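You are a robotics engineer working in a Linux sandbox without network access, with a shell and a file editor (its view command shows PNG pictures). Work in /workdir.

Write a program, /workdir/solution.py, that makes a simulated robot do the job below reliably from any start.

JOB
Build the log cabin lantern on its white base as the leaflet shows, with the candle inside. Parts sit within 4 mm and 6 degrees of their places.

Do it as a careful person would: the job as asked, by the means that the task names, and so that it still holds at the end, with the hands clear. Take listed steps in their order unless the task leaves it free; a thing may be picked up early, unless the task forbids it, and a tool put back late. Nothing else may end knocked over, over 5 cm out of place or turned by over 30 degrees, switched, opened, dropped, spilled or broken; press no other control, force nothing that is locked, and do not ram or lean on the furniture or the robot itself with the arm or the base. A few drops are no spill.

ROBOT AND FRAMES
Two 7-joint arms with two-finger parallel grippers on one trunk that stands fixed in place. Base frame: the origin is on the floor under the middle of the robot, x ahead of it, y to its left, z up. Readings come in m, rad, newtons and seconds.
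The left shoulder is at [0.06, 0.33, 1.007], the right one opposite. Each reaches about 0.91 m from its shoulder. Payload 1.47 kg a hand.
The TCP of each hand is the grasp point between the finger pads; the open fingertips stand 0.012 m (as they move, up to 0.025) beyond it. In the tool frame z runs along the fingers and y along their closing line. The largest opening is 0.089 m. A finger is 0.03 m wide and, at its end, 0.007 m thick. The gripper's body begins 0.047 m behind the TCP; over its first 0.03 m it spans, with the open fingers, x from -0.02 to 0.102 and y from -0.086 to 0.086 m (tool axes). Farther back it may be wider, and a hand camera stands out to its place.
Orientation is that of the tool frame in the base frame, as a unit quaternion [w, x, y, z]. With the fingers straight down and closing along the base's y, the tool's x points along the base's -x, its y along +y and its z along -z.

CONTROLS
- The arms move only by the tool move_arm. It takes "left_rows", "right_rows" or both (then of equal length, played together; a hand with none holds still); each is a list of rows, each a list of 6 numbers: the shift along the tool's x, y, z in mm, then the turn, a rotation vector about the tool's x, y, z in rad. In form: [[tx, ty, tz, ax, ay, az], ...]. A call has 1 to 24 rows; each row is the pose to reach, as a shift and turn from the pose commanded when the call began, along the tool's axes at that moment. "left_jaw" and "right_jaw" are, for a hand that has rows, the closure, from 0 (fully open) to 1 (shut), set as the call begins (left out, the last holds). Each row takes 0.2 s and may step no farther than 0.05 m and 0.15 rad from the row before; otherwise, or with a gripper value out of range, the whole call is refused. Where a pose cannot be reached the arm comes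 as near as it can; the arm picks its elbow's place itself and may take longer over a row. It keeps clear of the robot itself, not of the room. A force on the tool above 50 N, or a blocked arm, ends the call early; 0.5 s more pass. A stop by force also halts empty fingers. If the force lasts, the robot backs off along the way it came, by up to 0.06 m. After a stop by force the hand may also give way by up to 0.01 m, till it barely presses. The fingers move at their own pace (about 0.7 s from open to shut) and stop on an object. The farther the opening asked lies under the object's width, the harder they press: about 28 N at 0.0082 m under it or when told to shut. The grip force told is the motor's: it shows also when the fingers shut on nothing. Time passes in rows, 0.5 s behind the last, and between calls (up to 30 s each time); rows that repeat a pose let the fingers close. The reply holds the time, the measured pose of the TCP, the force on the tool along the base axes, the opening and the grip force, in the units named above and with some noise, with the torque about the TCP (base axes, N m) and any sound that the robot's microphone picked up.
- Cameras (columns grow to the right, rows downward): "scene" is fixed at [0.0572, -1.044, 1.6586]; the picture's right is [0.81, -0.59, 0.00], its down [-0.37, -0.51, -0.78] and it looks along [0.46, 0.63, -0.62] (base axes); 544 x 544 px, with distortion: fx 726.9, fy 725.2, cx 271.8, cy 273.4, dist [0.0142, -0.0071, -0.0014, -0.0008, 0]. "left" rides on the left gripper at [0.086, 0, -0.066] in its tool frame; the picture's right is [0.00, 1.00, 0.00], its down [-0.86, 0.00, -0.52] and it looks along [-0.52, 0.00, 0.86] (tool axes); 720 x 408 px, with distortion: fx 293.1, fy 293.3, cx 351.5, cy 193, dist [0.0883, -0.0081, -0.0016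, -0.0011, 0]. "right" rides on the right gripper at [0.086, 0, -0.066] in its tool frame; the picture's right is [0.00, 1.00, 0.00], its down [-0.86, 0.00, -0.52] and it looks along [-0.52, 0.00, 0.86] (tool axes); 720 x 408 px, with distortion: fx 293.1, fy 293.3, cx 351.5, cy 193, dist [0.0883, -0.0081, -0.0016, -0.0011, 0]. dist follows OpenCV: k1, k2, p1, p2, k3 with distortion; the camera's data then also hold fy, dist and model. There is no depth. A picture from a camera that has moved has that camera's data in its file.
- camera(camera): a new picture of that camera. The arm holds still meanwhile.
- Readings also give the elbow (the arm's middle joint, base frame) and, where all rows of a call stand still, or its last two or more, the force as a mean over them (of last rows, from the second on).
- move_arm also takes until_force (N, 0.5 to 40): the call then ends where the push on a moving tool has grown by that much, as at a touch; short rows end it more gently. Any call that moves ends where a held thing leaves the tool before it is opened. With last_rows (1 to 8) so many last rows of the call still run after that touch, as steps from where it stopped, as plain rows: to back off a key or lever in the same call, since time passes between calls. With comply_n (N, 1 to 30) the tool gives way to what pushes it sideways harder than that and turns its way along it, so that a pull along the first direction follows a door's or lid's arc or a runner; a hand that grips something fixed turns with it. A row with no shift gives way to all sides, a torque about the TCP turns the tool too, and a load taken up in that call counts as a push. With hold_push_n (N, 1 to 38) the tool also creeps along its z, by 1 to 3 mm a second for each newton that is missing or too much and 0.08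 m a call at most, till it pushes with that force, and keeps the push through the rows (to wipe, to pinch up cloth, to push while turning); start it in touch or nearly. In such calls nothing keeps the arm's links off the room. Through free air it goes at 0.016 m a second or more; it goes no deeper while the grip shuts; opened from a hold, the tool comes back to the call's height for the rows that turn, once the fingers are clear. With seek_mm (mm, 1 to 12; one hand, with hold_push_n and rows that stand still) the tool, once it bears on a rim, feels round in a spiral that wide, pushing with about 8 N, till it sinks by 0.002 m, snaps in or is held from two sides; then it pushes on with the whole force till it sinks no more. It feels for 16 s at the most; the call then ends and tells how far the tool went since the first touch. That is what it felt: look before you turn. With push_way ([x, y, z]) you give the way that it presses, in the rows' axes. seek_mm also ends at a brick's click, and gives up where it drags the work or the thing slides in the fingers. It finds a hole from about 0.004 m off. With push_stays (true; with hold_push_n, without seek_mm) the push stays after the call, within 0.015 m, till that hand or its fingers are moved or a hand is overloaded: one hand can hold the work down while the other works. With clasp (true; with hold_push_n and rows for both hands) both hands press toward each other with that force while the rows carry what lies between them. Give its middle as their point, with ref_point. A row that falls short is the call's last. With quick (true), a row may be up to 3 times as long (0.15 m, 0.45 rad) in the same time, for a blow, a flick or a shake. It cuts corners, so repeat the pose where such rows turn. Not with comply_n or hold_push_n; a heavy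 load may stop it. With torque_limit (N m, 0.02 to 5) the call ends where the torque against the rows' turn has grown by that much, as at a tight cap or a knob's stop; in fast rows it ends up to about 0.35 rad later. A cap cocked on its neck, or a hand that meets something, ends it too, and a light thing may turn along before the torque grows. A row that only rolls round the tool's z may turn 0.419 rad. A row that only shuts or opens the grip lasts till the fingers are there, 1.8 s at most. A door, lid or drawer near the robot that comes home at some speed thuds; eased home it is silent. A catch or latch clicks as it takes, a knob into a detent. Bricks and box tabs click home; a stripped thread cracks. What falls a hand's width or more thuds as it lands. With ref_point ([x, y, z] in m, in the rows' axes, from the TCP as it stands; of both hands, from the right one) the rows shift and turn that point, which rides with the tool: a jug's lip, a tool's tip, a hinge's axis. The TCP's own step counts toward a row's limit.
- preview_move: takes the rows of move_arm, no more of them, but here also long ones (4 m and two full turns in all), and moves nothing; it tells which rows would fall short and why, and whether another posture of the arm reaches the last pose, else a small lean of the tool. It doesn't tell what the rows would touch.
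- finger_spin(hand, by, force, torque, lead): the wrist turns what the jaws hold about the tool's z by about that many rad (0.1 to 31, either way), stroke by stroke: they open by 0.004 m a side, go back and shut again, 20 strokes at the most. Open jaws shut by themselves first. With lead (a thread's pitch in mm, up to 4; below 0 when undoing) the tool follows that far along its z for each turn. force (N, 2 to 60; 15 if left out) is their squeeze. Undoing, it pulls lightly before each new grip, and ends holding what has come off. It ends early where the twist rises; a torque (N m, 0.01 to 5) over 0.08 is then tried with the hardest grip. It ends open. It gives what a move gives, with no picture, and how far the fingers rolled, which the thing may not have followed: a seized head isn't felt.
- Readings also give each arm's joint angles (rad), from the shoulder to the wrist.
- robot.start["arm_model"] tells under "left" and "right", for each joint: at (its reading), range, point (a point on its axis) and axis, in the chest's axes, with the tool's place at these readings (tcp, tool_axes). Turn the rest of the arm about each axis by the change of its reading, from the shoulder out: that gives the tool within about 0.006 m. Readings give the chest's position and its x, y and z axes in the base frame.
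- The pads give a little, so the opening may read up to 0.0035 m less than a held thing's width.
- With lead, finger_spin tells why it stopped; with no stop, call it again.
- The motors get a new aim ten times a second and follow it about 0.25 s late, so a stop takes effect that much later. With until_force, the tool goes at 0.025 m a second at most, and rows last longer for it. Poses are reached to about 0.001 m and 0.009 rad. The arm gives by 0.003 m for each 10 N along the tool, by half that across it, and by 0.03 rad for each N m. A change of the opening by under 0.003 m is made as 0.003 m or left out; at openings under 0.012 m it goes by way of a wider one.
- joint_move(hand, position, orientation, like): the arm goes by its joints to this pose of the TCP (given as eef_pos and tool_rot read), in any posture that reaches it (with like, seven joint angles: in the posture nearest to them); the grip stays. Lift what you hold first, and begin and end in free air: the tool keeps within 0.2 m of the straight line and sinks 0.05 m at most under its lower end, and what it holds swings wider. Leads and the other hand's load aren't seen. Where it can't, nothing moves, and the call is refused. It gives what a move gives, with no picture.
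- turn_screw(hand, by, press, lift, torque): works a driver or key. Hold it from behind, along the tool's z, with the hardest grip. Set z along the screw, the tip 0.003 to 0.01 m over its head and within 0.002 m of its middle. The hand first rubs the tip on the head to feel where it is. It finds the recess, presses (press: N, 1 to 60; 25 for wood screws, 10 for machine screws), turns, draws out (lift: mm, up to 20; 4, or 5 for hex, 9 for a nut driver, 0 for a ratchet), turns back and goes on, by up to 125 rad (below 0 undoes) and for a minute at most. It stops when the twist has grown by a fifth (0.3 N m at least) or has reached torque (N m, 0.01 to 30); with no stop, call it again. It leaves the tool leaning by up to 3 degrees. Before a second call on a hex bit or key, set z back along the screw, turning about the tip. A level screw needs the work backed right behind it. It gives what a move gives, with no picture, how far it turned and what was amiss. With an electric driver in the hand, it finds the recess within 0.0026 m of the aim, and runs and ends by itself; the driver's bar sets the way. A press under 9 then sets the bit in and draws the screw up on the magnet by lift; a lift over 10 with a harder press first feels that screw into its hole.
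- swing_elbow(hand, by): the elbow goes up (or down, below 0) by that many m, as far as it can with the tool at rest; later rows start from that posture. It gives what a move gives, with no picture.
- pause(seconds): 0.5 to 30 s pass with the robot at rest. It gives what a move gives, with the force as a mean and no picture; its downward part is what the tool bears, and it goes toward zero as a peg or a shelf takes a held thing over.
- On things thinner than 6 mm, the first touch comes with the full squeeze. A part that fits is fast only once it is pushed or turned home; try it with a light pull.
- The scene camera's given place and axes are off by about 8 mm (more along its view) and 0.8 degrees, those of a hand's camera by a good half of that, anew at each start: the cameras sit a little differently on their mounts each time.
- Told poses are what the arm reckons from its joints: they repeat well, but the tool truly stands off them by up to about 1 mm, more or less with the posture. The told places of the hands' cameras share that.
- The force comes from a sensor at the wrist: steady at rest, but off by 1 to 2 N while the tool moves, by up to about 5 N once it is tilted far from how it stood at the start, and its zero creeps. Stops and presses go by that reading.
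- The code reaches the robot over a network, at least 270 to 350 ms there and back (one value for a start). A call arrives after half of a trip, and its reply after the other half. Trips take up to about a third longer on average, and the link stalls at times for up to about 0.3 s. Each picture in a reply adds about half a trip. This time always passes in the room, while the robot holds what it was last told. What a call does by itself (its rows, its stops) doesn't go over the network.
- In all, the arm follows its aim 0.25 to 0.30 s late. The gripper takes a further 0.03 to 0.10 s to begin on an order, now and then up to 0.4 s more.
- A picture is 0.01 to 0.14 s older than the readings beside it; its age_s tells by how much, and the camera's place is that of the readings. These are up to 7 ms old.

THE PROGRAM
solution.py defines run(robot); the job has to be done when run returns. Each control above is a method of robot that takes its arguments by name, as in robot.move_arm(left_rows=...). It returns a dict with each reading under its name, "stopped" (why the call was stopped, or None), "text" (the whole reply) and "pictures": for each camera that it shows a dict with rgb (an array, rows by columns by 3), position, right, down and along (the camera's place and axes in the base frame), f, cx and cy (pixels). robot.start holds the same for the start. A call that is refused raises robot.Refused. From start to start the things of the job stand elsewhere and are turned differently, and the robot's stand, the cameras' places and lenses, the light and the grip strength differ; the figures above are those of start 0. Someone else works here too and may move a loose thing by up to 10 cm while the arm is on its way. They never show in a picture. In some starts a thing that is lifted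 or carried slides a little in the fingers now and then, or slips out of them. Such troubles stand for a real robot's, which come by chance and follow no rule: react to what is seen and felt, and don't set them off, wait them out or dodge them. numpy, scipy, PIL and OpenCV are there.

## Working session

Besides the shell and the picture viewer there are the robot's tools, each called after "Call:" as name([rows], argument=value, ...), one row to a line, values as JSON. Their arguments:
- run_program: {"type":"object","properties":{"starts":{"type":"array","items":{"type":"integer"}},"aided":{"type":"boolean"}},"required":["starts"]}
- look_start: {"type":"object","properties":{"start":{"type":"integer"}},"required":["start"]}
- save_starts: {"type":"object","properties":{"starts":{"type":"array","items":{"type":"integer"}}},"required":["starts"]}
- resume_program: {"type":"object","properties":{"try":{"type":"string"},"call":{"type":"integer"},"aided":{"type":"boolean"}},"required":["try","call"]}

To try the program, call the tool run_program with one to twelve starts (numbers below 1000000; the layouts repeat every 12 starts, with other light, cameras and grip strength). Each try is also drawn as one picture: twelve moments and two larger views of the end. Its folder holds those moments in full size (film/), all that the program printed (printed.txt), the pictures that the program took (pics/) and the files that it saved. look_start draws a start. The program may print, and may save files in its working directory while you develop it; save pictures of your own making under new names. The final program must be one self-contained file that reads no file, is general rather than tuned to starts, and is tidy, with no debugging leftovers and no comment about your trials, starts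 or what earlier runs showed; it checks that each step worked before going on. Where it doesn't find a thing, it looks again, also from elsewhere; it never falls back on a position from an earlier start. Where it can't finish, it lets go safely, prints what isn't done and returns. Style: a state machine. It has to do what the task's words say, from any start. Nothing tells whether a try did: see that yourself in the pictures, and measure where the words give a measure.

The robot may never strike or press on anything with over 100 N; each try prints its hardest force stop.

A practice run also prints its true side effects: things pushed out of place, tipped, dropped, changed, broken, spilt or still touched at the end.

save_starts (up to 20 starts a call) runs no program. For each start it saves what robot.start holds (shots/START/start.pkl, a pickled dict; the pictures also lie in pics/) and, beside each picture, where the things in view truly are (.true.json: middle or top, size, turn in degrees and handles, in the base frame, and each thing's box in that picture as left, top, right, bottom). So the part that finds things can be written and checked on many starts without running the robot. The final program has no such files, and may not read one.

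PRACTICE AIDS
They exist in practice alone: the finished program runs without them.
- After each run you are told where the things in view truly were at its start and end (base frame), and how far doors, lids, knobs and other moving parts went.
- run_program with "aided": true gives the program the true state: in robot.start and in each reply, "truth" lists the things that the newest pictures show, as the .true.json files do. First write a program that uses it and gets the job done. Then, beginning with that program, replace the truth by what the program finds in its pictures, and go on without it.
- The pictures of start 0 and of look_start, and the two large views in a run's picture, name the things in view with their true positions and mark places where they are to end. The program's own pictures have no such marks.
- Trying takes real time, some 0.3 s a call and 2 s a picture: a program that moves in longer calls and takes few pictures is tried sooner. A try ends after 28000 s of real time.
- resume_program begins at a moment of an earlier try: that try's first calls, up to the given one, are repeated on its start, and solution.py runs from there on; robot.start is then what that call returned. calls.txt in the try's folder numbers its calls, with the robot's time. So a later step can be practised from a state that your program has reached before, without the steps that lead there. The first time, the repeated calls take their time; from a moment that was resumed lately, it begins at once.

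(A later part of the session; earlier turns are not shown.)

```bash
cd /workdir; cat src/h_plan.py src/g_arm.py
```

```text
# --------------------------------------------------------------------------------------
# Planning: free ways for the arm, and transfers of a part
# --------------------------------------------------------------------------------------

PLAY = 9  # how much wider than a part the fingers open to take it or let it go
LIFT = 40
SAG = {"gable": 30, "tree": 18, "ridge": 10}  # how far a part can slide down and still be held


class Room:
    """The table and some things on it, as obstacles."""

    FAR = 40.0

    def __init__(self, things):
        self.clouds = [apply(thing.pose, thing.shape.cloud) for thing in things]
        self.middles = np.array([thing.middle for thing in things]).reshape(-1, 3)
        self.radii = np.array([thing.shape.radius for thing in things])

    def _near(self, middles, radii, limit):
        spans = np.linalg.norm(self.middles[:, None] - middles, axis=2) - self.radii[:, None] - radii
        return np.vstack([np.zeros((0, 3))] + [self.clouds[i] for i in np.flatnonzero(spans.min(1) < limit)])

    def gap(self, place, solids, limit=FAR, table=True):
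        """The least distance from the solids, at this pose, to anything; at most the limit."""
        middles, radii = np.array([s.middle for s in solids]), np.array([s.radius for s in solids])
        corners = np.vstack([s.corners for s in solids])
        points = apply(inverse(place), self._near(apply(place, middles), radii, limit))
        points = points[np.all((points > corners.min(0) - limit) & (points < corners.max(0) + limit), 1)]
        least = min(limit, apply(place, corners)[:, 2].min() - TABLE) if table else limit
        for solid in solids:
            close = points[np.sum((points - solid.middle) ** 2, 1) < (solid.radius + max(least, 0)) ** 2]
            least = min(least, solid.distance(close).min(initial=limit))
        return least

    def forearm_gap(self, elbow, wrist):
        middles = np.linspace(wrist, elbow, 8)
        points = self._near(middles, np.full(8, 60), self.FAR)[::4]
        spans = np.linalg.norm(points[:, None] - middles, axis=2)
        return min(spans.min(initial=np.inf), middles[:, 2].min() - TABLE) - 60


class Router:
    """Finds postures to pass through, by the joints, with the hand and its load clear of the room."""

    LEVERS = np.array([700, 700, 450, 450, 330, 330, 130])

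    def __init__(self, room, arm, load=None, margin=18):
        self.room, self.chain, self.margin = room, arm.chain, margin
        self.hand, self.load = hand_solids(round(arm.opening)), load
        self.in_hand = load and inverse(arm.tool.pose) @ load.pose

    def gap(self, joints):
        tool, elbow, wrist = self.chain.place(joints)
        gaps = [self.room.gap(tool, self.hand), self.room.forearm_gap(elbow, wrist)]
        if self.load:
            gaps += [self.room.gap(shifted(tool @ self.in_hand, -sag * EZ), self.load.shape.solids)
                     for sag in {0, SAG.get(self.load.kind, 0)}]
        return min(gaps)

    def length(self, start, end):
        """The farthest that any point of the hand can go between two postures."""
        return np.abs(end - start) @ self.LEVERS

    def clear(self, start, end):
        """Whether the way keeps the margin; near an end it may be as close as that end is."""
        length, done = self.length(start, end) + 1, 0
        first, last = self.gap(start), self.gap(end)
        while done < length:
            needed = min(self.margin, first + 0.04 * done, last + 0.04 * (length - done)) - 2
            room = self.gap(start + (end - start) * done / length) - needed
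            if room < 0:
                return False
            done += 12 + 1.5 * room
        return True

    def withdrawn(self, joints, lowest):
        """Free postures near this one, with the tool raised over that height and drawn toward the shoulder."""
        tool, found = self.chain.place(joints)[0], []
        inward = unit((self.chain.shoulder - tool[:3, 3]) * [1, 1, 0])
        for rise, pull in itertools.product((30, 60, 100, 160, 250), (0, 80, 170)):
            high = shifted(tool, max(lowest + rise - tool[2, 3], 0) * EZ + pull * inward)
            high = shifted(high, max(14 - self.chain.spare(high), 0) * 1.3 * inward)
            posture = self.chain.posture(high, joints, 6)[0]
            if posture is not None and self.length(joints, posture) > 20 and self.gap(posture) > self.margin:
                found.append(posture)
        return found

    def halfway(self, start, end):
        """Free postures about halfway between two, with the tool raised."""
        a, b = (self.chain.place(joints)[0] for joints in (start, end))
        turned_half = self.chain.place((start + end) / 2)[0][:3, :3]
        tools = [pose((a + b)[:3, 3] / 2 + rise * EZ, rotation)
                 for rise in (80, 200) for rotation in (between(a, b, 0.5)[:3, :3], turned_half)]
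        postures = [self.chain.posture(tool, (start + end) / 2, 3)[0] for tool in tools]
        return [joints for joints in postures if joints is not None and self.gap(joints) > self.margin]

    def sidestep(self, joints):
        """The posture itself or, in a tight place, one beside it that has more room."""
        if self.gap(joints) > self.margin:
            return joints
        tool = self.chain.place(joints)[0]
        beside = [self.chain.posture(shifted(tool, way), joints, 10)[0] for way in circle(35, 10, sides=8)]
        return max([joints] + [q for q in beside if q is not None and self.clear(joints, q)], key=self.gap)

    def roundabout(self, start, end):
        """A route that steps aside where its ends are tight."""
        first, last = self.sidestep(start), self.sidestep(end)
        middle = None if first is start and last is end else self.route(first, last)
        return middle and [first] * (first is not start) + middle + [end] * (last is not end)

    def route(self, start, end):
        """The postures to go through, the end included; None where no way was found."""
        if self.clear(start, end):
            return [end]
        lowest = min(self.chain.place(joints)[0][2, 3] for joints in (start, end))
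        ups, downs = ([[]] + [[q] for q in self.withdrawn(joints, lowest)] for joints in (start, end))
        ways = [[start, *up, *down, end] for up in ups for down in downs][1:]
        ways += [[start, *up, middle, *down, end]
                 for middle in self.halfway(start, end) for up in ups for down in downs]
        known = {}
        for way in sorted(ways, key=lambda way: sum(200 + self.length(a, b) for a, b in zip(way, way[1:]))):
            for a, b in sorted(zip(way, way[1:]), key=lambda leg: self.length(*leg)):
                if (id(a), id(b)) not in known:
                    known[id(a), id(b)] = self.clear(a, b)
                if not known[id(a), id(b)]:
                    break
            else:
                return way[1:]
        return None


@dataclass
class Access:
    """How a hand gets to a part's place: the tool's pose there, and the poses and postures
    in free air from which it comes and to which it goes, empty and loaded."""

    tool: np.ndarray
    strain: float
    empty: np.ndarray
    empty_joints: np.ndarray
    loaded: np.ndarray
    loaded_joints: np.ndarray
    aloft: bool


@dataclass(eq=False)
class Transfer:
    planner: "Planner"
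    part: Thing
    arm: Arm
    hold: np.ndarray
    width: float
    pick: Access
    goal: np.ndarray
    drop: Access
    cost: float


def cheapest(plans):
    return min(filter(None, plans), key=lambda plan: plan.cost, default=None)


class Planner:
    """Plans transfers of one part among the other things, unlike those that have failed.

    The part is not laid down near the point `shun`.
    """

    def __init__(self, arms, part, others, mat, failed, shun=None):
        self.arms, self.part, self.others, self.mat, self.failed = arms, part, others, mat, failed
        self.room, self.shun = Room(others), shun

    @staticmethod
    def rough_costs(arm, places, holds):
        """For each place and hold: the strain by reach and view alone; inf where the table is in the way."""
        tools = places[:, None] @ holds.tools
        lowest = np.empty(tools.shape[:2])
        for width in np.unique(holds.widths):
            corners = np.vstack([s.corners for s in hand_solids(round(width))[:4] + hand_solids(round(width))[6:8]])
            rows = tools[:, holds.widths == width, 2]
            lowest[:, holds.widths == width] = (rows[..., :3] @ corners.T).min(-1) + rows[..., 3]
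        spare = arm.chain.spare(tools)
        costs = stretch(spare) + (np.maximum(70 - tools[..., 2, :3] @ CAMERA[:3, 3], 0) / 30) ** 2
        return np.where((spare > 6) & (lowest > TABLE + 0.3), costs, np.inf)

    def access(self, arm, place, hold, width, near=None, aloft=False):
        """None where the hand cannot take or leave the part at this place with this hold."""
        tool, hand = place @ hold, hand_solids(round(min(width + PLAY, WIDEST)))
        room = Room([Thing(self.part.kind, place)])
        if self.room.gap(tool, hand[:4], 9) < (8 if aloft else 0.2) or room.gap(tool, hand[4:], 6) < 3:
            return None
        leeway = self.room.gap(tool, hand[4:], 16)
        if leeway < (12 if aloft else 4):
            return None
        joints, strain = arm.chain.posture(tool, near, 0.15)
        if joints is None or self.room.forearm_gap(*arm.chain.place(joints)[1:]) < 10:
            return None
        lift = 0 if aloft else LIFT + SAG.get(self.part.kind, 0)
        loaded = shifted(tool, lift * EZ)
        loaded_joints, loaded_strain = arm.chain.posture(loaded, joints, 10)
        if loaded_joints is None or np.abs(loaded_joints - joints).max() > 0.6:
            return None
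        if min(self.room.gap(shifted(tool, share * lift * EZ), hand, 3) for share in (0.25, 0.6, 1)) < 1:
            return None
        upward, wanted = unit(EZ - tool[2, 1] * tool[:3, 1]), 25 if aloft else 12
        for way in (-tool[:3, 2],) if aloft else (upward, unit(upward - tool[:3, 2]), -tool[:3, 2]):
            for distance in range(10, 120, 10):
                empty = shifted(tool, distance * way)
                gap = min(r.gap(empty, hand, wanted + 2) for r in (room, self.room))
                if gap < 1.5 or gap > wanted:
                    break
            empty_joints, empty_strain = arm.chain.posture(empty, joints, 10) if gap > wanted else (None, 0)
            if empty_joints is not None and np.abs(empty_joints - joints).max() < 0.6:
                strain = max(strain, loaded_strain, empty_strain) + ((16 - leeway) / 5) ** 2
                return Access(tool, strain, empty, empty_joints, loaded, loaded_joints, aloft)
        return None

    def best(self, start, goals, extras, holds, vet=lambda transfer, index: 0.0, aloft=(False, False), arms=None):
        """The cheapest transfer from the start to one of the goals, each of which has an extra cost.

        `vet` gives the further cost of a transfer that has been found to the goal of that index.
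        `aloft` tells whether the start and the goals are places in the air.
        """
        options, arms = [], arms or self.arms
        for number, arm in enumerate(arms):
            at_start = self.rough_costs(arm, start[None], holds)[0] + holds.costs
            for failure in (plan for plan in self.failed if plan.arm is arm):
                tools = start @ holds.tools
                near = np.linalg.norm(tools[:, :3, 3] - failure.pick.tool[:3, 3], axis=1) < 50
                at_start += 3 * (near & (np.sum(tools[:, :3, :3] * failure.pick.tool[:3, :3], (1, 2)) > 2.8))
            usable = np.argsort(at_start)[:np.isfinite(at_start).sum()]
            turns = np.arccos(np.clip((np.sum(goals[:, :3, :3] * start[:3, :3], (1, 2)) - 1) / 2, -1, 1))
            costs = self.rough_costs(arm, goals, holds.only(usable)) + at_start[usable]
            costs += (extras + 0.1 * turns ** 2)[:, None]
            goal, hold = np.nonzero(np.isfinite(costs))
            options.append(np.c_[costs[goal, hold], np.full(len(goal), number), goal, usable[hold]])
        options = np.vstack(options)
        picks, misses, best, checks = {}, Counter(), None, 800
        for cost, *indices in options[np.argsort(options[:, 0])]:
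            number, goal, index = map(int, indices)
            arm, hold, width = arms[number], holds.tools[index], holds.widths[index]
            if checks < 0 or (best and cost > best.cost - 0.3):
                break
            if (number, index) not in picks:
                picks[number, index], checks = self.access(arm, start, hold, width, None, aloft[0]), checks - 0.3
            pick = picks[number, index]
            if pick is None or misses[number, index] > 40:
                continue
            drop, checks = self.access(arm, goals[goal], hold, width, pick.loaded_joints, aloft[1]), checks - 1
            misses[number, index] += 1
            if drop:
                cost += 0.5 * (pick.strain + drop.strain)
                cost += 0.1 * np.abs(pick.loaded_joints - drop.loaded_joints).max() ** 2
                transfer = Transfer(self, self.part, arm, hold, width, pick, goals[goal], drop, cost)
                if best is None or cost < best.cost:
                    transfer.cost += vet(transfer, goal)
                if transfer.cost < (best.cost if best else np.inf):
                    best, checks = transfer, min(checks, 100)
        return best

    def direct(self, start, seat):
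        holds, goals = holds_at(self.part.kind, start), seat @ symmetries_of(self.part.kind)
        return self.best(start, goals, np.zeros(len(goals)), holds.only(holds.exact))

    def free_places(self, rest, near):
        """Some poses on the mat, of the part lying like this, with room round them; and their costs."""
        room = 2 * ndimage.distance_transform_edt(height_map(self.others) <= TABLE)
        spots, places, costs = box(range(520, 800, 20), range(-600, 601, 20), [TABLE]), [], []
        for yaw in range(0, 360, 30):
            lying = turn(EZ, yaw) @ rest
            points = spots[:, None] + apply(lying, self.part.shape.skin[:60])
            gaps = room[cells_of(points)].min(1)
            cost = np.linalg.norm(spots - near, axis=1) / 300 + np.maximum(60 - gaps, 0) / 25
            cost[(gaps < 22) | ~within(points, self.mat, 25).all(1)] = np.inf
            if self.shun is not None:
                cost += 3 * (np.linalg.norm(spots - self.shun, axis=1) < 220)
            for _ in range(6):
                if np.isfinite(cost.min()):
                    places.append(shifted(lying, spots[cost.argmin()]))
                    costs.append(cost.min())
                    cost[np.linalg.norm(spots - spots[cost.argmin()], axis=1) < 70] = np.inf
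        return np.array(places).reshape(-1, 4, 4), np.array(costs)

    @cached_property
    def upright_places(self):
        return self.free_places(np.eye(4), self.part.middle)

    def aside(self):
        """A transfer that sets the part upright on a free place of the mat."""
        return self.best(self.part.pose, *self.upright_places, holds_at(self.part.kind, self.part.pose))

    def nearer(self):
        """A transfer that lays the part, as it lies now, where it is easier to reach."""
        start, rests = self.part.pose, rests_of(self.part.kind)
        rest = rests[np.argmax(rests[:, 2, :3] @ start[2, :3])]
        places, extras = self.free_places(rest, (600, start[1, 3], TABLE))
        return self.best(start, places, 3 * extras, holds_at(self.part.kind, start))

    def taken_over(self, taker, place, hand):
        """A transfer out of another hand, which holds the part at this place, to the mat."""
        planner = Planner([taker], self.part, self.others + [hand], self.mat, self.failed)
        return planner.best(place, *self.upright_places, holds_of(self.part.kind), aloft=(True, False))

    def handed(self):
        """A transfer to a place in the air, from which the other hand can set the part upright on the mat."""
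        start, shape, plans = self.part.pose, self.part.shape, []
        for giver, taker in itertools.permutations(self.arms):
            def vet(first, _):
                hand = Thing("hand", first.drop.tool, hand_shape(round(first.width)))
                second = self.taken_over(taker, first.goal, hand)
                return second.cost if second else np.inf

            places = np.array([pose(spot) @ turn(EX, tilt * giver.side) @ turn(EZ, yaw) @ pose(-shape.middle)
                               for spot in box((570, 630), (-200, 0, 200), (870, 920, 980))
                               for tilt in (0, 35, 70) for yaw in range(0, 360, 30)])
            places = places[[self.room.gap(place, shape.solids, 50) > 45 for place in places]]
            extras = (places[:, 2, :3] @ shape.middle + places[:, 2, 3] - 870) / 80
            plans.append(self.best(start, places, extras, holds_at(self.part.kind, start), vet, (False, True), [giver]))
        return cheapest(plans)

    def staged(self, seat, spare_seats):
        """A transfer to a place (on the mat, or a spare seat) from which the part can go to its seat."""
        kind, start = self.part.kind, self.part.pose
        twins = symmetries_of(kind)
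        places, extras = self.upright_places
        if len(spare_seats):
            places = np.vstack([places] + [place @ twins for place in spare_seats])
            extras = np.r_[extras, np.zeros(len(places) - len(extras))]
        onward = np.full(len(places), np.inf)
        holds = holds_of(kind).only(holds_of(kind).exact)
        for arm in self.arms:
            at_seat = self.rough_costs(arm, seat @ twins, holds).min(0) + holds.costs
            usable = np.argsort(at_seat)[:400]
            for twin in twins[::len(twins) // 2] if kind in ROUND else twins:
                costs = self.rough_costs(arm, places @ twin, holds.only(usable)) + at_seat[usable]
                onward = np.minimum(onward, costs.min(1, initial=np.inf))
        places, extras, onward = (array[np.isfinite(onward)] for array in (places, extras, onward))

        @lru_cache(maxsize=None)
        def further(index):
            second = self.direct(places[index], seat)
            return second.cost - onward[index] if second else np.inf

        return self.best(start, places, 3 + extras + onward, holds_at(kind, start), lambda _, index: further(index))


# --------------------------------------------------------------------------------------
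# An arm
# --------------------------------------------------------------------------------------


def line_of(start, end, step):
    """Poses from just after the start to the end, at most a step (mm) and 7 degrees apart."""
    distance, angle = apart(start, end)
    count = int(max(distance / step, angle / 7)) + 1
    return [between(start, end, (i + 1) / count) for i in range(count)]


class Arm:
    """`tool` is a guess carried by the told pose, so that pictures can correct it."""

    def __init__(self, robot, name):
        start, self.side = robot.start, 1 if name == "left" else -1
        chest = pose(1000 * np.array(start["chest position"]), np.array(start["chest axes"]).T)
        self.robot, self.name = robot, name
        self.chain = Chain(start["arm_model"][name], chest, self.side)
        self.park = pose((450, 450 * self.side, 980)) @ turn(EX, 180)
        self.tool, self.mount, self.grip = Guess(), Guess(nominal=np.eye(4)), Guess()
        self._read(start)

    def _read(self, reply):
        def reading(name):
            return np.array(reply[f"{self.name}_{name}"], float)

        rotation = Rotation.from_quat(np.roll(reading("tool_rot"), -1)).as_matrix()
        self._stand(pose(1000 * reading("eef_pos"), rotation))
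        self.joints, self.force = reading("joint angles"), reading("force")
        self.opening = min(1000 * float(reading("grip_width")), WIDEST)
        return reply["stopped"]

    def _stand(self, told):
        self.tool = self.grip.carrier = Guess(self.tool.local, Guess(told), nominal=np.eye(4))

    def follow(self, poses, opening=None, **options):
        """Takes the tool through the poses. Gives why it was stopped, or None."""
        if opening is not None:
            options[f"{self.name}_jaw"] = float(np.clip(1 - opening / WIDEST, 0, 1))
        for first in range(0, len(poses), 24):
            rows = [to_twist(inverse(self.tool.pose) @ place).tolist() for place in poses[first:first + 24]]
            stopped = self._read(self.robot.move_arm(**{f"{self.name}_rows": rows}, **options))
            if stopped:
                return stopped
        return None

    def go(self, place, step=20, opening=None, **options):
        return self.follow(line_of(self.tool.pose, place, step), opening, **options)

    def set_opening(self, opening):
        return self.follow([self.tool.pose], opening)

    def swing(self, joints):
        """Goes to a posture by the joints; where that is refused, the tool takes the same way by rows."""
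        place = self.chain.place(joints)[0]
        quaternion = np.roll(Rotation.from_matrix(place[:3, :3]).as_quat(), 1)
        try:
            reply = self.robot.joint_move(hand=self.name, position=(place[:3, 3] / 1000).tolist(),
                                          orientation=quaternion.tolist(), like=joints.tolist())
        except self.robot.Refused:
            places = [self.tool.pose] + [self.chain.place(q)[0] for q in np.linspace(self.joints, joints, 9)[1:]]
            return self.follow([p for a, b in zip(places, places[1:]) for p in line_of(a, b, 35)])
        self.tool = Guess()
        return self._read(reply)

    def look(self, other):
        data = self.robot.camera(camera=self.name)["pictures"][self.name]
        self._stand(told_tool(data))
        joints = other.chain.place(other.joints)[1:]
        forearm = Solid(np.vstack([joint + box(*[(-55, 55)] * 3) for joint in joints]), BLACK)
        in_view = [(self.tool, hand_solids(round(self.opening))[:6]),
                   (other.tool, hand_solids(round(other.opening))), (Guess(), [forearm])]
        return Picture(data, self.tool, self.mount, in_view)

    def body(self):
        return Thing("hand", self.tool.pose, hand_shape(round(self.opening)))

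    def view(self, eye, target, yaw):
        """The tool's pose that puts the camera at the eye, looking at the target."""
        along = unit(np.subtract(target, eye))
        right = unit(np.cross(along, turn(EZ, yaw)[:3, 0]))
        return pose(eye, np.c_[right, np.cross(along, right), along]) @ inverse(CAMERA)
```

```bash
cd /workdir; ls runs/025_start12 | head -20; grep -n "BASE" runs/025_start12/log.txt | cut -c1-200; echo; grep -n "BASE" runs/025_start16/log.txt | cut -c1-200
```

```text
calls.txt
film
film.png
log.txt
pics
printed.txt
snaps.pkl
solution.py
state_020.pkl
state_035.pkl
state_049.pkl
state_065.pkl
state_073.pkl
state_090.pkl
state_111.pkl
state_119.pkl
state_135.pkl
state_150.pkl
state_158.pkl
state_174.pkl
32:  85  29   BASE [18.9 67.  -0.5 -0.  -0.  -0.1]

32:  87  29   BASE [19.5 87.  -0.6  0.   0.  -1.1]
```

```bash
cd /workdir; sed -n 300,365p src/i_job.py; sed -n 1,50p runs/025_start12/log.txt | cut -c1-220
```

```text
    # States -----------------------------------------------------------------------------

    def survey(self):
        """Finds the cameras' true places, the mat, the base, the leaflet and the parts."""
        pictures = []
        for shift in (0, 50, -50):
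            for arm in self.arms:
                new = self.look_all_over(arm, shift)
                if new and not shift:
                    find_mount(new[len(new) // 2])
                pictures += new
            self.mat = find_mat(pictures)
            self.base = None if self.mat is None else find_base(pictures, self.mat)
            if self.base:
                break
        else:
            raise Stuck("the base was not found")
        mounts = {arm.mount: spread((0.1, 0.1, 0.5), 0.5) for arm in self.arms}
        fit(pictures, [self.base], {**mounts, self.base: spread((8, 8, 0.3), (0.05, 0.05, 3))}, (6, 5, 4, 3, 2))
        self.leaflet = find_leaflet(pictures, self.mat, [self.base])
        self.lost = [Thing(seat.kind, self.base.pose) for seat in self.seats]
        for _ in range(4):
            self.gather(pictures, "upright", self.on_mat)
            free = {arm.mount: spread((0.3, 0.3, 0.5), 0.5) for arm in self.arms}
            free.update({picture.tool: spread(0.7, 0.08) for picture in pictures})
            free.update({thing: FLAT for thing in self.besides(self.leaflet)})
            fit(pictures, self.besides(self.leaflet), free, (4, 3, 2, 1.5), self.things)
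            if not self.lost:
                break
        return self.choose

    def gather(self, pictures, lying, allowed, hints=()):
        """Finds lost parts in the pictures."""
        kinds = [part.kind for part in self.lost]
        for found in Search(pictures, self.things).collect(kinds, allowed, lying, hints):
            kin = [part for part in self.lost if part.kind == found.kind]
            self.lost.remove(min(kin, key=lambda part: np.linalg.norm(part.middle - found.middle)))
            found.put(nearest_twin(found.kind, found.pose, np.eye(4)))
            for part in list(self.loose):
                if Room([part]).gap(found.pose, found.shape.solids, 0, False) < -5:
                    self.lose(part)
            self.loose.append(found)

    def search(self):
        """Looks for the lost parts: round where they last were, then all over the table."""
        tours = [lambda: self.look_round(self.lost[0].middle)]
        tours += [lambda shift=shift: [p for arm in self.arms for p in self.look_all_over(arm, shift)]
                  for shift in (40, -40)]
        for tour in tours + tours[:1]:
            pictures = tour()
            if pictures:
                self.take_in(pictures)
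                self.gather_all(pictures)
                self.check_neighbours(pictures)
                self.check_cabin(pictures)
                self.gather_all(pictures)
            if not self.lost:
                return self.choose
        raise Stuck("not found: " + ", ".join(part.kind for part in self.lost))

    def gather_all(self, pictures):
        """Seeks the lost parts in all the ways that they can lie, most closely where they last were."""
        def near(points):
            spans = [np.linalg.norm((points - part.middle)[..., :2], axis=-1) for part in self.lost]
            return self.on_mat(points) & (np.min(spans, axis=0) < 140)

   0   0 SURVEY
   3   1     join r 0 [ 449.5 -450.6  980.1] F [ 0.1  0.2 -0.1] w88.8 
   9   2     join l 0 [496.1 299.6 954.2] F [ 0.4 -1.2 -1.2] w88.8 
  13   4     join l 0 [692.7 420.9 911.7] F [0.8 0.8 0.4] w88.8 
  18   6     join l 0 [649.3 386.4 952.3] F [ 0.7 -1.  -1.3] w88.8 
  20   8     join l 0 [635.  124.5 912.4] F [ 0.7 -0.9 -1.2] w88.8 
  24  10     join l 0 [449.5 450.1 979.5] F [ 0.   0.  -0.1] w88.8 
  27  11     join r 0 [ 496.3 -370.2  953.8] F [ 0.3 -0.7 -0.1] w88.8 
  31  13     join r 0 [ 692.7 -491.7  942.3] F [0.8 0.2 0.7] w88.8 
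  33  14     join r 0 [ 692.8 -490.6  912.6] F [ 0.3 -0.4  0.9] w88.8 
  35  16     join r 0 [ 692.9 -490.7  942.6] F [0.7 0.  0.8] w88.8 
  39  17     join r 0 [ 649.  -457.3  952.5] F [ 0.2 -0.7 -0.1] w88.8 
  42  19     join r 0 [ 635.9 -197.   911.6] F [ 0.5 -0.8  0.4] w88.8 
  42  20   gather upright 16
  42  20   gather upright [('dark log', array([792.5, 249.3, 750.7]), array([ 0., -0.,  1.]), 'e0.82 c0.90'), ('pale log', array([589.2, 235.1, 750.7]), array([0., 0., 1.]), 'e0.77 c0.91')]
  42  20   gather upright [('pale log', array([534.4, 221.7, 750.7]), array([-0., -0.,  1.]), 'e0.76 c0.88')]
  42  20   survey 19 [] [874.8  71.2] [array([-1.6,  2.2, -0.6, -0.1, -0.1,  0.1]), array([ 0.6,  0.5, -1.4,  0.1,  0.3,  0.2])] cpu 28.1
  42  20 CHOOSE
  42  20   plan candle [553.6  69.9 739.9] final [709.1 -23.1 756. ] right z [  1.  -1. -10.] [  2.  -1. -10.] w 38 at [-3.1  1.8 32.3] cost 0.1 cpu 0.1
  42  20 APPROACH
  72  21     move r 1 [ 635.1 -195.   912.4] F [ 0.5 -1.   0. ] w46.8 
  75  22     join r 0 [550.7  71.1 832.5] F [-0.1 -0.5 -0.3] w46.8 
  76  23     join r 0 [550.8  71.8 802.1] F [-0.2 -0.3  0. ] w46.8 
  76  24   see candle e0.85 c0.79 s1.00 moved [-0.4  0.   0.   0.   0.   0.1] slack [ 0.7 -0.   0.6]
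  76  24 GRASP
  80  25     move r 10 [548.7  71.8 771.1] F [-0.1 -0.2 -0.2] w46.8 
  81  26     move r 1 [548.8  71.8 771.4] F [ 0.  -0.1  0. ] w38.1 
  81  26 CARRY
  83  27     move r 6 [549.   72.4 812.1] F [-0.2 -0.2 -0.5] w38.1 
  85  28     join r 0 [705.4 -21.5 827.8] F [-0.2  0.  -0.2] w38.1 
  85  28 LINE_UP
  85  29   BASE [18.9 67.  -0.5 -0.  -0.  -0.1]
  85  29   see candle e0.83 c0.72 s0.99 moved [-0.6  0.1 -0.3  0.6 -0.  -0. ] slack [ 0.3 -0.3  0.5]
  85  29 PUT_BACK
  88  30     join r 0 [551.2  71.  812.3] F [-0.1 -0.1 -0.2] w37.5 
  88  31   see candle e0.83 c0.68 s0.99 moved [-0.7  0.1 -0.2  0.5 -0.  -0. ] slack [0.2 0.  0.7]
  95  32     move r 23 [550.5  72.5 771. ] F [ 0.1 -0.1  0.4] w37.5 stopped in row 23 (right hand): the force on the tool changed by as much as was asked; the
  95  32 RELEASE
  96  33     move r 1 [550.3  71.6 771.2] F [-0.2  0.  -0.3] w47.7 
  98  34     move r 4 [549.9  71.5 801. ] F [ 0.  -0.1 -0.4] w47.7 
  98  35   see candle e0.86 c0.79 s1.00 moved [ 0.1 -0.5  0.   0.   0.   0. ] slack [0.6 0.1 0.7]
  98  35   lose candle [554.3  69.9 739.9]
  98  35 CHOOSE
  98  35 SEARCH
 101  36     join r 0 [467.7  43.5 964.2] F [ 0.1 -0.6 -0.1] w47.7 
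 102  37     move r 1 [468.1  43.4 964.2] F [ 0.2 -0.8 -0.2] w88.8 
 106  39     join r 0 [516.5 -76.2 924.6] F [0.7 0.1 0.8] w88.8 
 111  41     join r 0 [388.3  -2.1 899.3] F [ 0.7 -1.2 -0.3] w88.8 
 115  43     join r 0 [ 449.9 -450.   980.4] F [-0.2  0.  -0.5] w88.8 
 118  44     join l 0 [467.2  95.5 963.4] F [ 0.7 -1.  -1.2] w88.8 
```

```bash
cd /workdir; sed -n 1,50p runs/025_start16/log.txt | cut -c1-220; tail -20 runs/025_start16/log.txt | cut -c1-220; cat dev/hooks.py
```

```text
   0   0 SURVEY
   0   0    REFUSED joint_move it found no way there; nothing moved
   5   1     move r 24 [ 437.1 -380.2  918.6] F [-0.1  1.3 -0.2] w88.7 
   8   2     move r 7 [ 449.2 -451.5  979.6] F [0.5 0.  0.1] w88.7 
  13   3     join l 0 [495.9 299.2 953.9] F [ 1.1 -0.1  0.5] w88.7 
  18   5     join l 0 [693.2 420.3 911.9] F [ 0.3 -0.6  0.2] w88.7 
  22   7     join l 0 [648.9 386.1 951.7] F [ 1.  -0.5  0.7] w88.7 
  25   9     join l 0 [635.7 125.9 911.7] F [ 0.6 -0.6  0.5] w88.7 
  30  11     join l 0 [450.4 450.6 980. ] F [ 0.5 -0.3 -0.2] w88.7 
  35  12     join r 0 [ 472.3 -411.6 1047.4] F [ 0.4  0.5 -0.2] w88.7 
  36  13     join r 0 [ 496.1 -370.4  954.1] F [0.8 0.5 0. ] w88.7 
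  41  15     join r 0 [ 693.2 -491.3  912.1] F [-0.1 -1.   0.7] w88.7 
  45  17     join r 0 [ 649.1 -456.9  952.4] F [ 0.7  0.1 -0.5] w88.7 
  48  19     join r 0 [ 634.8 -193.9  912.3] F [ 0.5 -0.4  0.2] w88.7 
  48  20   gather upright 18
  48  20   gather upright [('short log', array([ 600.7, -338.5,  750.7]), array([0., 0., 1.]), 'e0.80 c0.89')]
  48  20   survey 19 [] [934.1 118.4] [array([-0.6, -0.2, -0.7, -0.3, -0.4, -0.4]), array([-0.4,  0.1,  0.7, -0.1, -0.6,  0. ])] cpu 25.1
  48  20 CHOOSE
  48  20   plan candle [530.   77.7 740. ] final [718.1 -10.7 756.1] right z [  1.   1. -10.] [  2.   1. -10.] w 38 at [-3.1 -1.8 32.3] cost 0.1 cpu 0.1
  48  20 APPROACH
  74  21     move r 1 [ 635.5 -195.5  912.1] F [ 0.6 -0.4  0. ] w47.3 
  77  22     join r 0 [527.1  75.7 832.6] F [ 0.9  0.5 -0.1] w47.3 
  78  23     join r 0 [526.6  76.1 802.8] F [ 0.4  0.8 -0.1] w47.3 
  78  24   see candle e0.87 c0.76 s1.00 moved [-0.1 -0.1  0.  -0.   0.   0. ] slack [0.1 0.6 0.7]
  78  24 GRASP
  82  25     move r 10 [526.   74.9 771.2] F [ 0.4  0.4 -0.3] w47.3 
  83  26     move r 1 [526.1  75.  771.7] F [ 0.3  0.4 -0.1] w38.1 
  83  26 CARRY
  85  27     move r 6 [525.8  74.9 811.9] F [ 0.3  0.3 -0.5] w38.1 
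  87  28     join r 0 [715.2 -12.6 828.4] F [0.2 0.5 0.2] w38.1 
  87  28 LINE_UP
  87  29   BASE [19.5 87.  -0.6  0.   0.  -1.1]
  87  29   see candle e0.84 c0.61 s1.00 moved [-0.3 -0.7  0.1 -0.4  0.2 -0.1] slack [-0.1  0.2  0.2]
  87  29 PUT_BACK
  90  30     join r 0 [527.6  75.4 811.9] F [ 0.4  0.3 -0.4] w38.1 
  90  31   see candle e0.85 c0.61 s1.00 moved [-0.5 -0.8 -0.1 -0.3  0.4 -0.1] slack [0.1 0.1 0.4]
  96  32     move r 22 [526.5  75.8 771.6] F [0.5 0.8 3.6] w38.1 
  96  32 RELEASE
  97  33     move r 1 [525.9  74.8 768.8] F [0.4 0.3 0.1] w46.2 
  99  34     move r 4 [526.1  75.5 799.1] F [0.3 0.7 0. ] w46.2 
  99  35   see candle e0.86 c0.74 s1.00 moved [-0.  -0.4  0.  -0.   0.  -0.1] slack [0.2 0.2 0.4]
  99  35   lose candle [530.3  77.5 740. ]
  99  35 CHOOSE
  99  35 SEARCH
 102  36     join r 0 [457.   50.7 964.8] F [1.  0.1 0. ] w46.2 
 103  37     move r 1 [457.2  50.8 964.7] F [ 0.8  0.  -0.1] w88.7 
 107  39     join r 0 [504.1 -68.2 925.6] F [ 0.  -1.2  0.7] w88.7 
 112  41     join r 0 [378.5   6.3 897.5] F [ 0.5 -0.7  0.2] w88.7 
 116  43     join r 0 [ 449.7 -450.4  980.1] F [ 0.2  0.2 -0.4] w88.7 
 118  44     join l 0 [457.2 103.1 965.2] F [ 0.5 -0.7 -0.1] w88.7 
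 941 407 GRASP
 944 408     move r 10 [ 748.  -322.3  780.3] F [-0.6 -0.6  1.6] w22.8 
 946 409     move r 1 [ 747.9 -322.2  780.6] F [-0.5  0.1  2. ] w13.9 
 946 409 CARRY
 948 410     move r 6 [ 748.5 -322.2  819.6] F [-0.3 -0.3 -0.5] w13.9 
 950 411     join r 0 [ 700.7 -321.1  822. ] F [ 0.  -0.4 -0.6] w13.9 
 950 411 LINE_UP
 950 412   see board e0.76 c0.64 s0.66 moved [ 0.8 -0.3  1.5  0.2 -0.4 -0. ] slack [-0.3 -1.1  0.3]
 953 413     move r 7 [ 700.4 -319.4  798.5] F [-0.5 -0.5 -0.5] w13.9 
 953 414   see board e0.79 c0.64 s0.65 moved [ 0.4 -0.4  0.7  0.   0.1  0. ] slack [-0.1 -0.6  0.2]
 953 414 LOWER
 958 415     move r 18 [ 701.1 -319.4  780.5] F [-0.4 -0.5  0.5] w13.9 stopped in row 17 (right hand): the force on the tool changed by as much as was asked; the
 958 415   height -1.6
 958 415 RELEASE
 959 416     move r 1 [ 701.1 -319.3  780.4] F [-0.6 -0.5  0.3] w23.1 
 961 417     move r 4 [ 700.8 -319.5  810.5] F [-0.6 -0.5  0.2] w23.1 
 961 418   see board e0.84 c0.75 s0.75 moved [ 0.6 -0.2 -0.1  0.   0.1  0.3] slack [-0.2 -0.8  1.2]
 961 418 CHOOSE
 961 418 FINISH
 966 419     join r 0 [ 450.1 -450.2  980.4] F [-0.4 -0.2  0.2] w23.1 


# ---- development hooks ----
import pickle as _pk, time as _tm, traceback as _tb
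np.set_printoptions(precision=1, suppress=True, linewidth=200, legacy='1.25')
_LOG = open('log.txt', 'w'); _STATE = {'t': 0, 'n': 0}; _SNAP = []
def _log(*a): print('%4d %3d' % (_STATE['t'], _STATE['n']), *a, file=_LOG, flush=True)
def _tw(t): return to_twist(t) * [1, 1, 1, 57.3, 57.3, 57.3]
class _Robot:
    def __init__(s, r): s.r = r; s.start = r.start; s.Refused = r.Refused
    def __getattr__(s, name):
        def call(**kw):
            try: rep = getattr(s.r, name)(**kw)
            except s.r.Refused as e: _log('   REFUSED', name, str(e)[:200]); raise
            _STATE['n'] += 1; _STATE['t'] = rep.get('t', _STATE['t'])
            if name != 'camera':
                h = kw.get('hand') or ('left' if 'left_rows' in kw else 'right')
                odd = [l for l in rep['text'].split('\n') if any(w in l for w in ('reach', 'sound', 'Sound', 'short', 'thud', 'heard'))]
                _log('   ', name[:4], h[0], len(kw.get(h + '_rows', [])), 1000 * np.array(rep[h + '_eef_pos']), 'F', np.array(rep[h + '_force']), 'w%.1f' % (1000 * rep[h + '_grip_width']), (rep['stopped'] or '')[:90], *[o[:150] for o in odd])
            return rep
        return call
def _wrap_state(name):
    f = getattr(Job, name)
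    def g(self):
        t0 = _tm.process_time(); _log(name.upper()); pre = [(s_, s_.part) for s_ in self.seats if s_.part]; was = list(self.inspected); nxt = f(self)
        if name == 'choose' and nxt is not None and nxt.__name__ == 'approach':
            p = self.plan
            _log('  plan', p.part.kind, p.part.pose[:3, 3], 'final' if self.final else 'HAND' if p.drop.aloft else 'STAGE', p.goal[:3, 3], p.arm.name, 'z', np.round(10 * p.pick.tool[:3, 2]), np.round(10 * p.drop.tool[:3, 2]), 'w', p.width, 'at', p.hold[:3, 3], 'cost %.1f cpu %.1f' % (p.cost, _tm.process_time() - t0))
        if name == 'survey': _log('  survey', len(self.loose), [t.kind for t in self.lost], self.leaflet and self.leaflet.pose[:2, 3], [_tw(a.mount.local) for a in self.arms], 'cpu %.1f' % (_tm.process_time() - t0))
        if name == 'release' and self.seat.part: _log('  seated', self.seat.kind, _tw(inverse(nearest_twin(self.seat.kind, self.seat.local, self.seat.part.local)) @ self.seat.part.local))
        if name == 'inspect':
            for s_, p_ in pre:
                o = _tw(inverse(nearest_twin(p_.kind, self.place_of(s_), p_.pose)) @ p_.pose); u = Search(_STATE['pics'], self.besides(p_)).support(p_)
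                if p_ not in was or s_.part is None or u.worth < 0.7 and u.seen > .2: _log('  insp', 'ok ' if s_.part else 'BAD', p_.kind, o, 'e%.2f c%.2f s%.2f' % (u.edges, u.colour, u.seen), 'abs %.1f' % np.linalg.norm(p_.middle - apply(self.base.pose @ s_.local, p_.shape.middle)))
            _snap(self, _STATE['pics'])
        if name == 'choose': _pk.dump(_state(self), open('state_%03d.pkl' % _STATE['n'], 'wb'))
        return nxt
    g.__name__ = name; setattr(Job, name, g)
def _state(j):
    return dict(base=j.base.pose, leaflet=j.leaflet and j.leaflet.pose, mat=j.mat, loose=[(t.kind, t.pose) for t in j.loose], lost=[(t.kind, t.pose) for t in j.lost],
                seats=[s.part and s.part.local for s in j.seats], mounts=[a.mount.local for a in j.arms], joints=[a.joints for a in j.arms], tools=[a.tool.pose for a in j.arms], openings=[a.opening for a in j.arms])
for _n in [n for n in 'survey search choose approach grasp carry dropped line_up lower put_back release finish inspect centre hand_over'.split() if hasattr(Job, n)]: _wrap_state(_n)
_look = Arm.look
def _look2(self, other):
    p = _look(self, other); p.n = _STATE['n']; p.hand = self.name; p.opening = self.opening; return p
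Arm.look = _look2
_sharpen = Job.sharpen
def _snap(self, pictures):
    for p in pictures: _SNAP.append(dict(n=p.n, hand=p.hand, told=p.tool.carrier.pose, tool=p.tool.local, mount=p.mount.local, opening=p.opening, things=[(t.kind, t.pose) for t in self.things], held=self.held and self.things.index(self.held)))
    _pk.dump(_SNAP, open('snaps.pkl', 'wb'))
_observe = Job.observe
def _observe2(self, arms, part):
    hand = next((a for a in self.arms if part.carrier is a.grip), None); arm = arms[0]
    before = inverse(hand.tool.pose) @ part.pose if hand else part.pose; lost = list(self.lost); pics = []
    for a in arms: a.look = lambda o, a=a: (pics.append(Arm.look(a, o)), pics[-1])[1]
    s = _observe(self, arms, part)
    for a in arms: del a.look
    after = inverse(hand.tool.pose) @ part.pose if hand else part.pose
    _log('  see', part.kind, 'e%.2f c%.2f s%.2f' % (s.edges, s.colour, s.seen), 'moved', _tw(inverse(before) @ after), 'slack', arm.tool.pose[:3, 3] - arm.tool.carrier.pose[:3, 3], *['LOST ' + t.kind for t in self.lost if t not in lost])
    _snap(self, pics); return s
Job.observe = _observe2
_gather = Job.gather
def _gather2(self, pictures, lying, *a):
    n = len(self.loose); _gather(self, pictures, lying, *a)
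    def sup(t): u = Search(pictures, self.besides(t)).support(t); return 'e%.2f c%.2f' % (u.edges, u.colour)
    _log('  gather', lying, [(t.kind, t.middle, t.pose[2, :3], sup(t)) for t in self.loose[n:]] if len(self.loose) - n < 4 else len(self.loose) - n)
    if len(self.loose) > n or _STATE.get('last') is not pictures: _snap(self, pictures)
    _STATE['last'] = pictures
Job.gather = _gather2
_lf = Job.look_from
def _lf2(self, arm, views):
    _STATE['pics'] = _lf(self, arm, views)
    if len(_STATE['pics']) < len(views): _log('  VIEWS', len(_STATE['pics']), 'of', len(views))
    return _STATE['pics']
Job.look_from = _lf2
_cb = Job.check_base
def _cb2(self, pictures):
    was = self.base.pose; t0 = _tm.process_time(); _cb(self, pictures)
    if _tm.process_time() - t0 > 1.0 * len(pictures) or apart(was, self.base.pose)[0] > .1: _log('  BASE', _tw(inverse(was) @ self.base.pose))
Job.check_base = _cb2
_lose = Job.lose
def _lose2(self, part):
    _log('  lose', part.kind, part.pose[:3, 3]); _lose(self, part)
Job.lose = _lose2
_ds = Job.descend
def _ds2(self, tool):
    h = _ds(self, tool); _log('  height %.1f' % h); return h
Job.descend = _ds2
_route = Router.route
def _route2(self, a, b):
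    t0 = _tm.process_time(); r = _route(self, a, b)
    if r is None or _tm.process_time() - t0 > 2: _log('  route', r and len(r), 'gaps %.1f %.1f cpu %.1f' % (self.gap(a), self.gap(b), _tm.process_time() - t0), a, b)
    return r
Router.route = _route2
def run(robot):
    job = Job(_Robot(robot))
    try: job.run()
    except Exception: _log(_tb.format_exc()); print(_tb.format_exc()[-600:])
```

View /workdir/runs/025_start12/film.png

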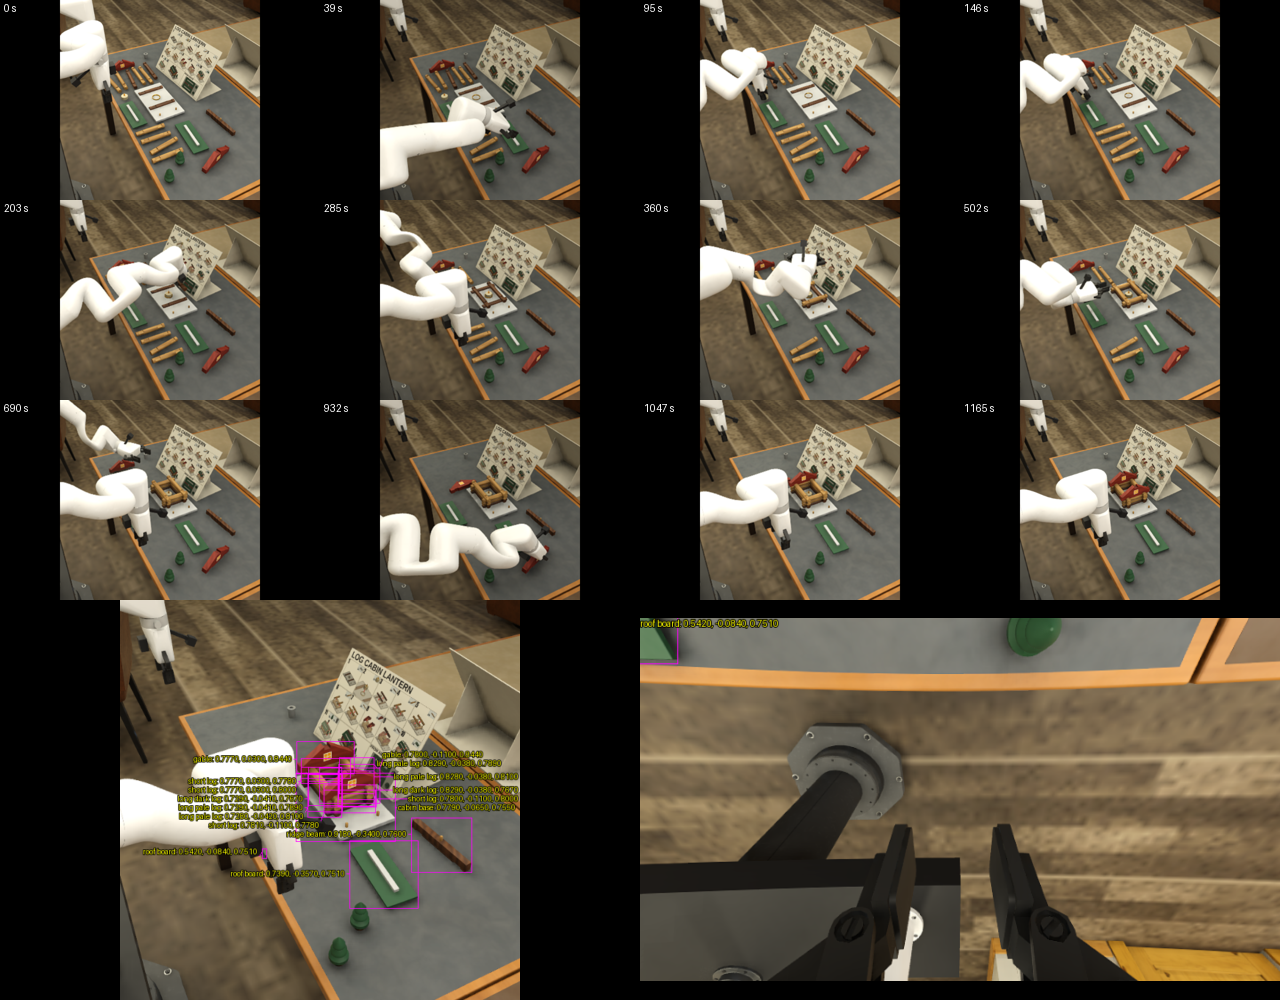

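```bash
cd /workdir; for s in 12 13 14 15 16 17; do echo "== $s"; cat runs/025_start$s/printed.txt | cut -c1-300; done; grep -n "plan " runs/025_start12/log.txt | cut -c1-200; tail -12 runs/025_start12/log.txt | cut -c1-200
```

```text
== 12
Stopped: no way was found to move a ridge
Not in place: ridge, board, board, tree, tree, chimney
== 13
Stopped: not found: tree
Not in place: tree
== 14
The lantern is built.
== 15
Stopped: no way was found to move a ridge
Not in place: ridge, board, board, tree, tree, chimney
== 16
Stopped: no way was found to move a ridge
Not in place: ridge, board, board, tree, tree, chimney
== 17
The lantern is built.
19:  42  20   plan candle [553.6  69.9 739.9] final [709.1 -23.1 756. ] right z [  1.  -1. -10.] [  2.  -1. -10.] w 38 at [-3.1  1.8 32.3] cost 0.1 cpu 0.1
56: 128  49   plan candle [554.7  69.6 740. ] final [779.  -40.2 755.7] right z [ 3.  1. -9.] [ 3.  1. -9.] w 38 at [-0.8 -0.2 33.8] cost 0.2 cpu 0.0
91: 183  73   plan dark log [650.  216.7 739.7] final [828.5 -38.6 755.8] right z [ 4.  3. -9.] [ 3.  4. -9.] w 22.8 at [-37.2   9.   35.5] cost 5.9 cpu 0.2
119: 217  90   plan dark log [792.2 249.6 739.8] final [728.4 -41.2 755.8] left z [ 2. -3. -9.] [ 2. -3. -9.] w 22.8 at [ 1.4  3.9 33.1] cost 1.0 cpu 0.0
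161: 276 119   plan short log [ 579.  -231.7  739.6] final [777.1  29.6 766.6] left z [ 5. -0. -9.] [ 5.  0. -9.] w 22.8 at [-4.9 -0.  30.4] cost 0.3 cpu 0.2
188: 309 135   plan short log [ 582.4 -290.5  739.6] final [ 780.  -110.3  766.6] right z [ 3. -0. -9.] [ 3.  0. -9.] w 22.8 at [-5.7 -0.  29.9] cost 0.2 cpu 0.1
224: 361 158   plan pale log [533.9 221.2 739.9] final [828.7 -38.6 777.4] right z [ 4.  4. -9.] [ 4.  4. -9.] w 22.8 at [ 15.1 -11.9  36.2] cost 5.6 cpu 0.5
251: 394 174   plan pale log [589.2 235.2 739.7] final [728.8 -41.4 777.4] right z [-0.  5. -9.] [-0.  5. -9.] w 22.8 at [-4.9 -0.  30.4] cost 0.2 cpu 0.1
283: 450 200   plan pale log [725.6 -41.4 780.5] final [728.7 -41.3 777.7] right z [ 0.  3. -9.] [ 2.  3. -9.] w 22.8 at [ 5.7 -4.9 29.2] cost 0.2 cpu 0.1
318: 513 222   plan short log [ 594.3 -353.6  739.7] final [777.2  30.4 788.5] right z [ 5.  1. -9.] [ 5.  0. -9.] w 22.8 at [-24.9  -0.   30.4] cost 0.7 cpu 0.1
345: 549 238   plan short log [ 584.1 -410.8  739.8] final [ 780.3 -109.5  788.4] right z [ 3. -0. -9.] [ 3.  0. -9.] w 22.8 at [-5.7 -0.  29.9] cost 0.3 cpu 0.0
381: 597 261   plan pale log [701.8 228.5 739.6] final [828.5 -38.3 799.1] right z [ 3.  5. -8.] [ 3.  5. -8.] w 22.8 at [40.6 -9.2 36. ] cost 5.7 cpu 0.2
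409: 631 278   plan pale log [746.5 216.3 739.6] final [728.2 -41.  799.2] left z [ 0. -6. -8.] [ 0. -6. -8.] w 22.8 at [-6.1 -0.  30.1] cost 0.5 cpu 0.0
449: 691 305   plan gable [642.1 364.3 739.9] final [777.1  29.4 810. ] left z [ 5.  0. -9.] [ 5.  0. -9.] w 22.2 at [-7.7 -0.  56.9] cost 0.4 cpu 0.1
482: 760 332   plan gable [767.4 120.9 754.5] HAND [570.  219.  842.8] left z [-2. -3. -9.] [ 3. -8. -6.] w 26.4 at [-83.7  20.6  13.2] cost 8.8 cpu 23.9
522: 853 360   plan gable [599.8 139.9 740. ] final [776.7  28.8 810.1] left z [ 4.  2. -9.] [ 5.  0. -9.] w 22.2 at [-7.7 -0.  56.9] cost 0.3 cpu 0.0
551: 911 384   plan gable [ 766.8 -524.2  739.7] final [777.1  29.2 810.1] right z [ 5.  2. -9.] [ 5.  0. -9.] w 22.2 at [-7.7 -0.  56.9] cost 0.7 cpu 0.0
578: 953 400   plan gable [687.5 101.3 750.4] HAND [630.  168.8 858.7] right z [  0.   0. -10.] [ 5.  3. -8.] w 26.4 at [-88.  -17.5  13.2] cost 6.8 cpu 14.4
609:1024 426   plan gable [664.9 161.4 750.4] HAND [630.  168.8 858.7] right z [  3.  -1. -10.] [ 7.  2. -7.] w 26.4 at [-92.3 -20.6  13.2] cost 7.6 cpu 9.0
650:1105 456   plan gable [679.5 201.1 740. ] final [ 779.3 -111.6  809.9] left z [ 6. -4. -7.] [ 7.  0. -7.] w 22.2 at [-36.9  -0.   46.1] cost 1.9 cpu 0.1
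1142 473     join l 0 [684.7 -75.1 971.2] F [ 1.2 -1.5 -1.7] w31.5 
1144 474     join l 0 [629.1 -37.2 869.5] F [ 0.9 -1.3 -1.3] w31.5 
1145 475     move l 1 [629.3 -37.3 869.6] F [ 1.1 -1.6 -1.1] w88.8 
1149 477     join l 0 [ 629.1  -37.3 1029.2] F [ 0.9 -1.3 -1.3] w88.8 
1155 478     join l 0 [693.5  94.2 969.1] F [1.2 0.3 0.3] w88.8 
1157 479     join l 0 [693.5  94.  878.4] F [ 1.1  0.2 -0.3] w88.8 
1157 480   insp ok  short log [-0.6  0.5  0.1  0.9 -0.2  0.4] e0.56 c0.18 s0.29 abs 0.7
1157 480   insp ok  gable [-0.1 -0.1  0.6 -0.1 -0.1 -0. ] e0.87 c0.75 s1.86 abs 0.6
1157 480   insp ok  gable [-0.4  0.   0.6 -0.1 -0.1  0. ] e0.85 c0.65 s1.87 abs 1.4
1157 480 CHOOSE
1157 480 FINISH
1164 481     join l 0 [450.3 449.1 979.1] F [ 0.5 -0.4 -0.3] w88.8 
```

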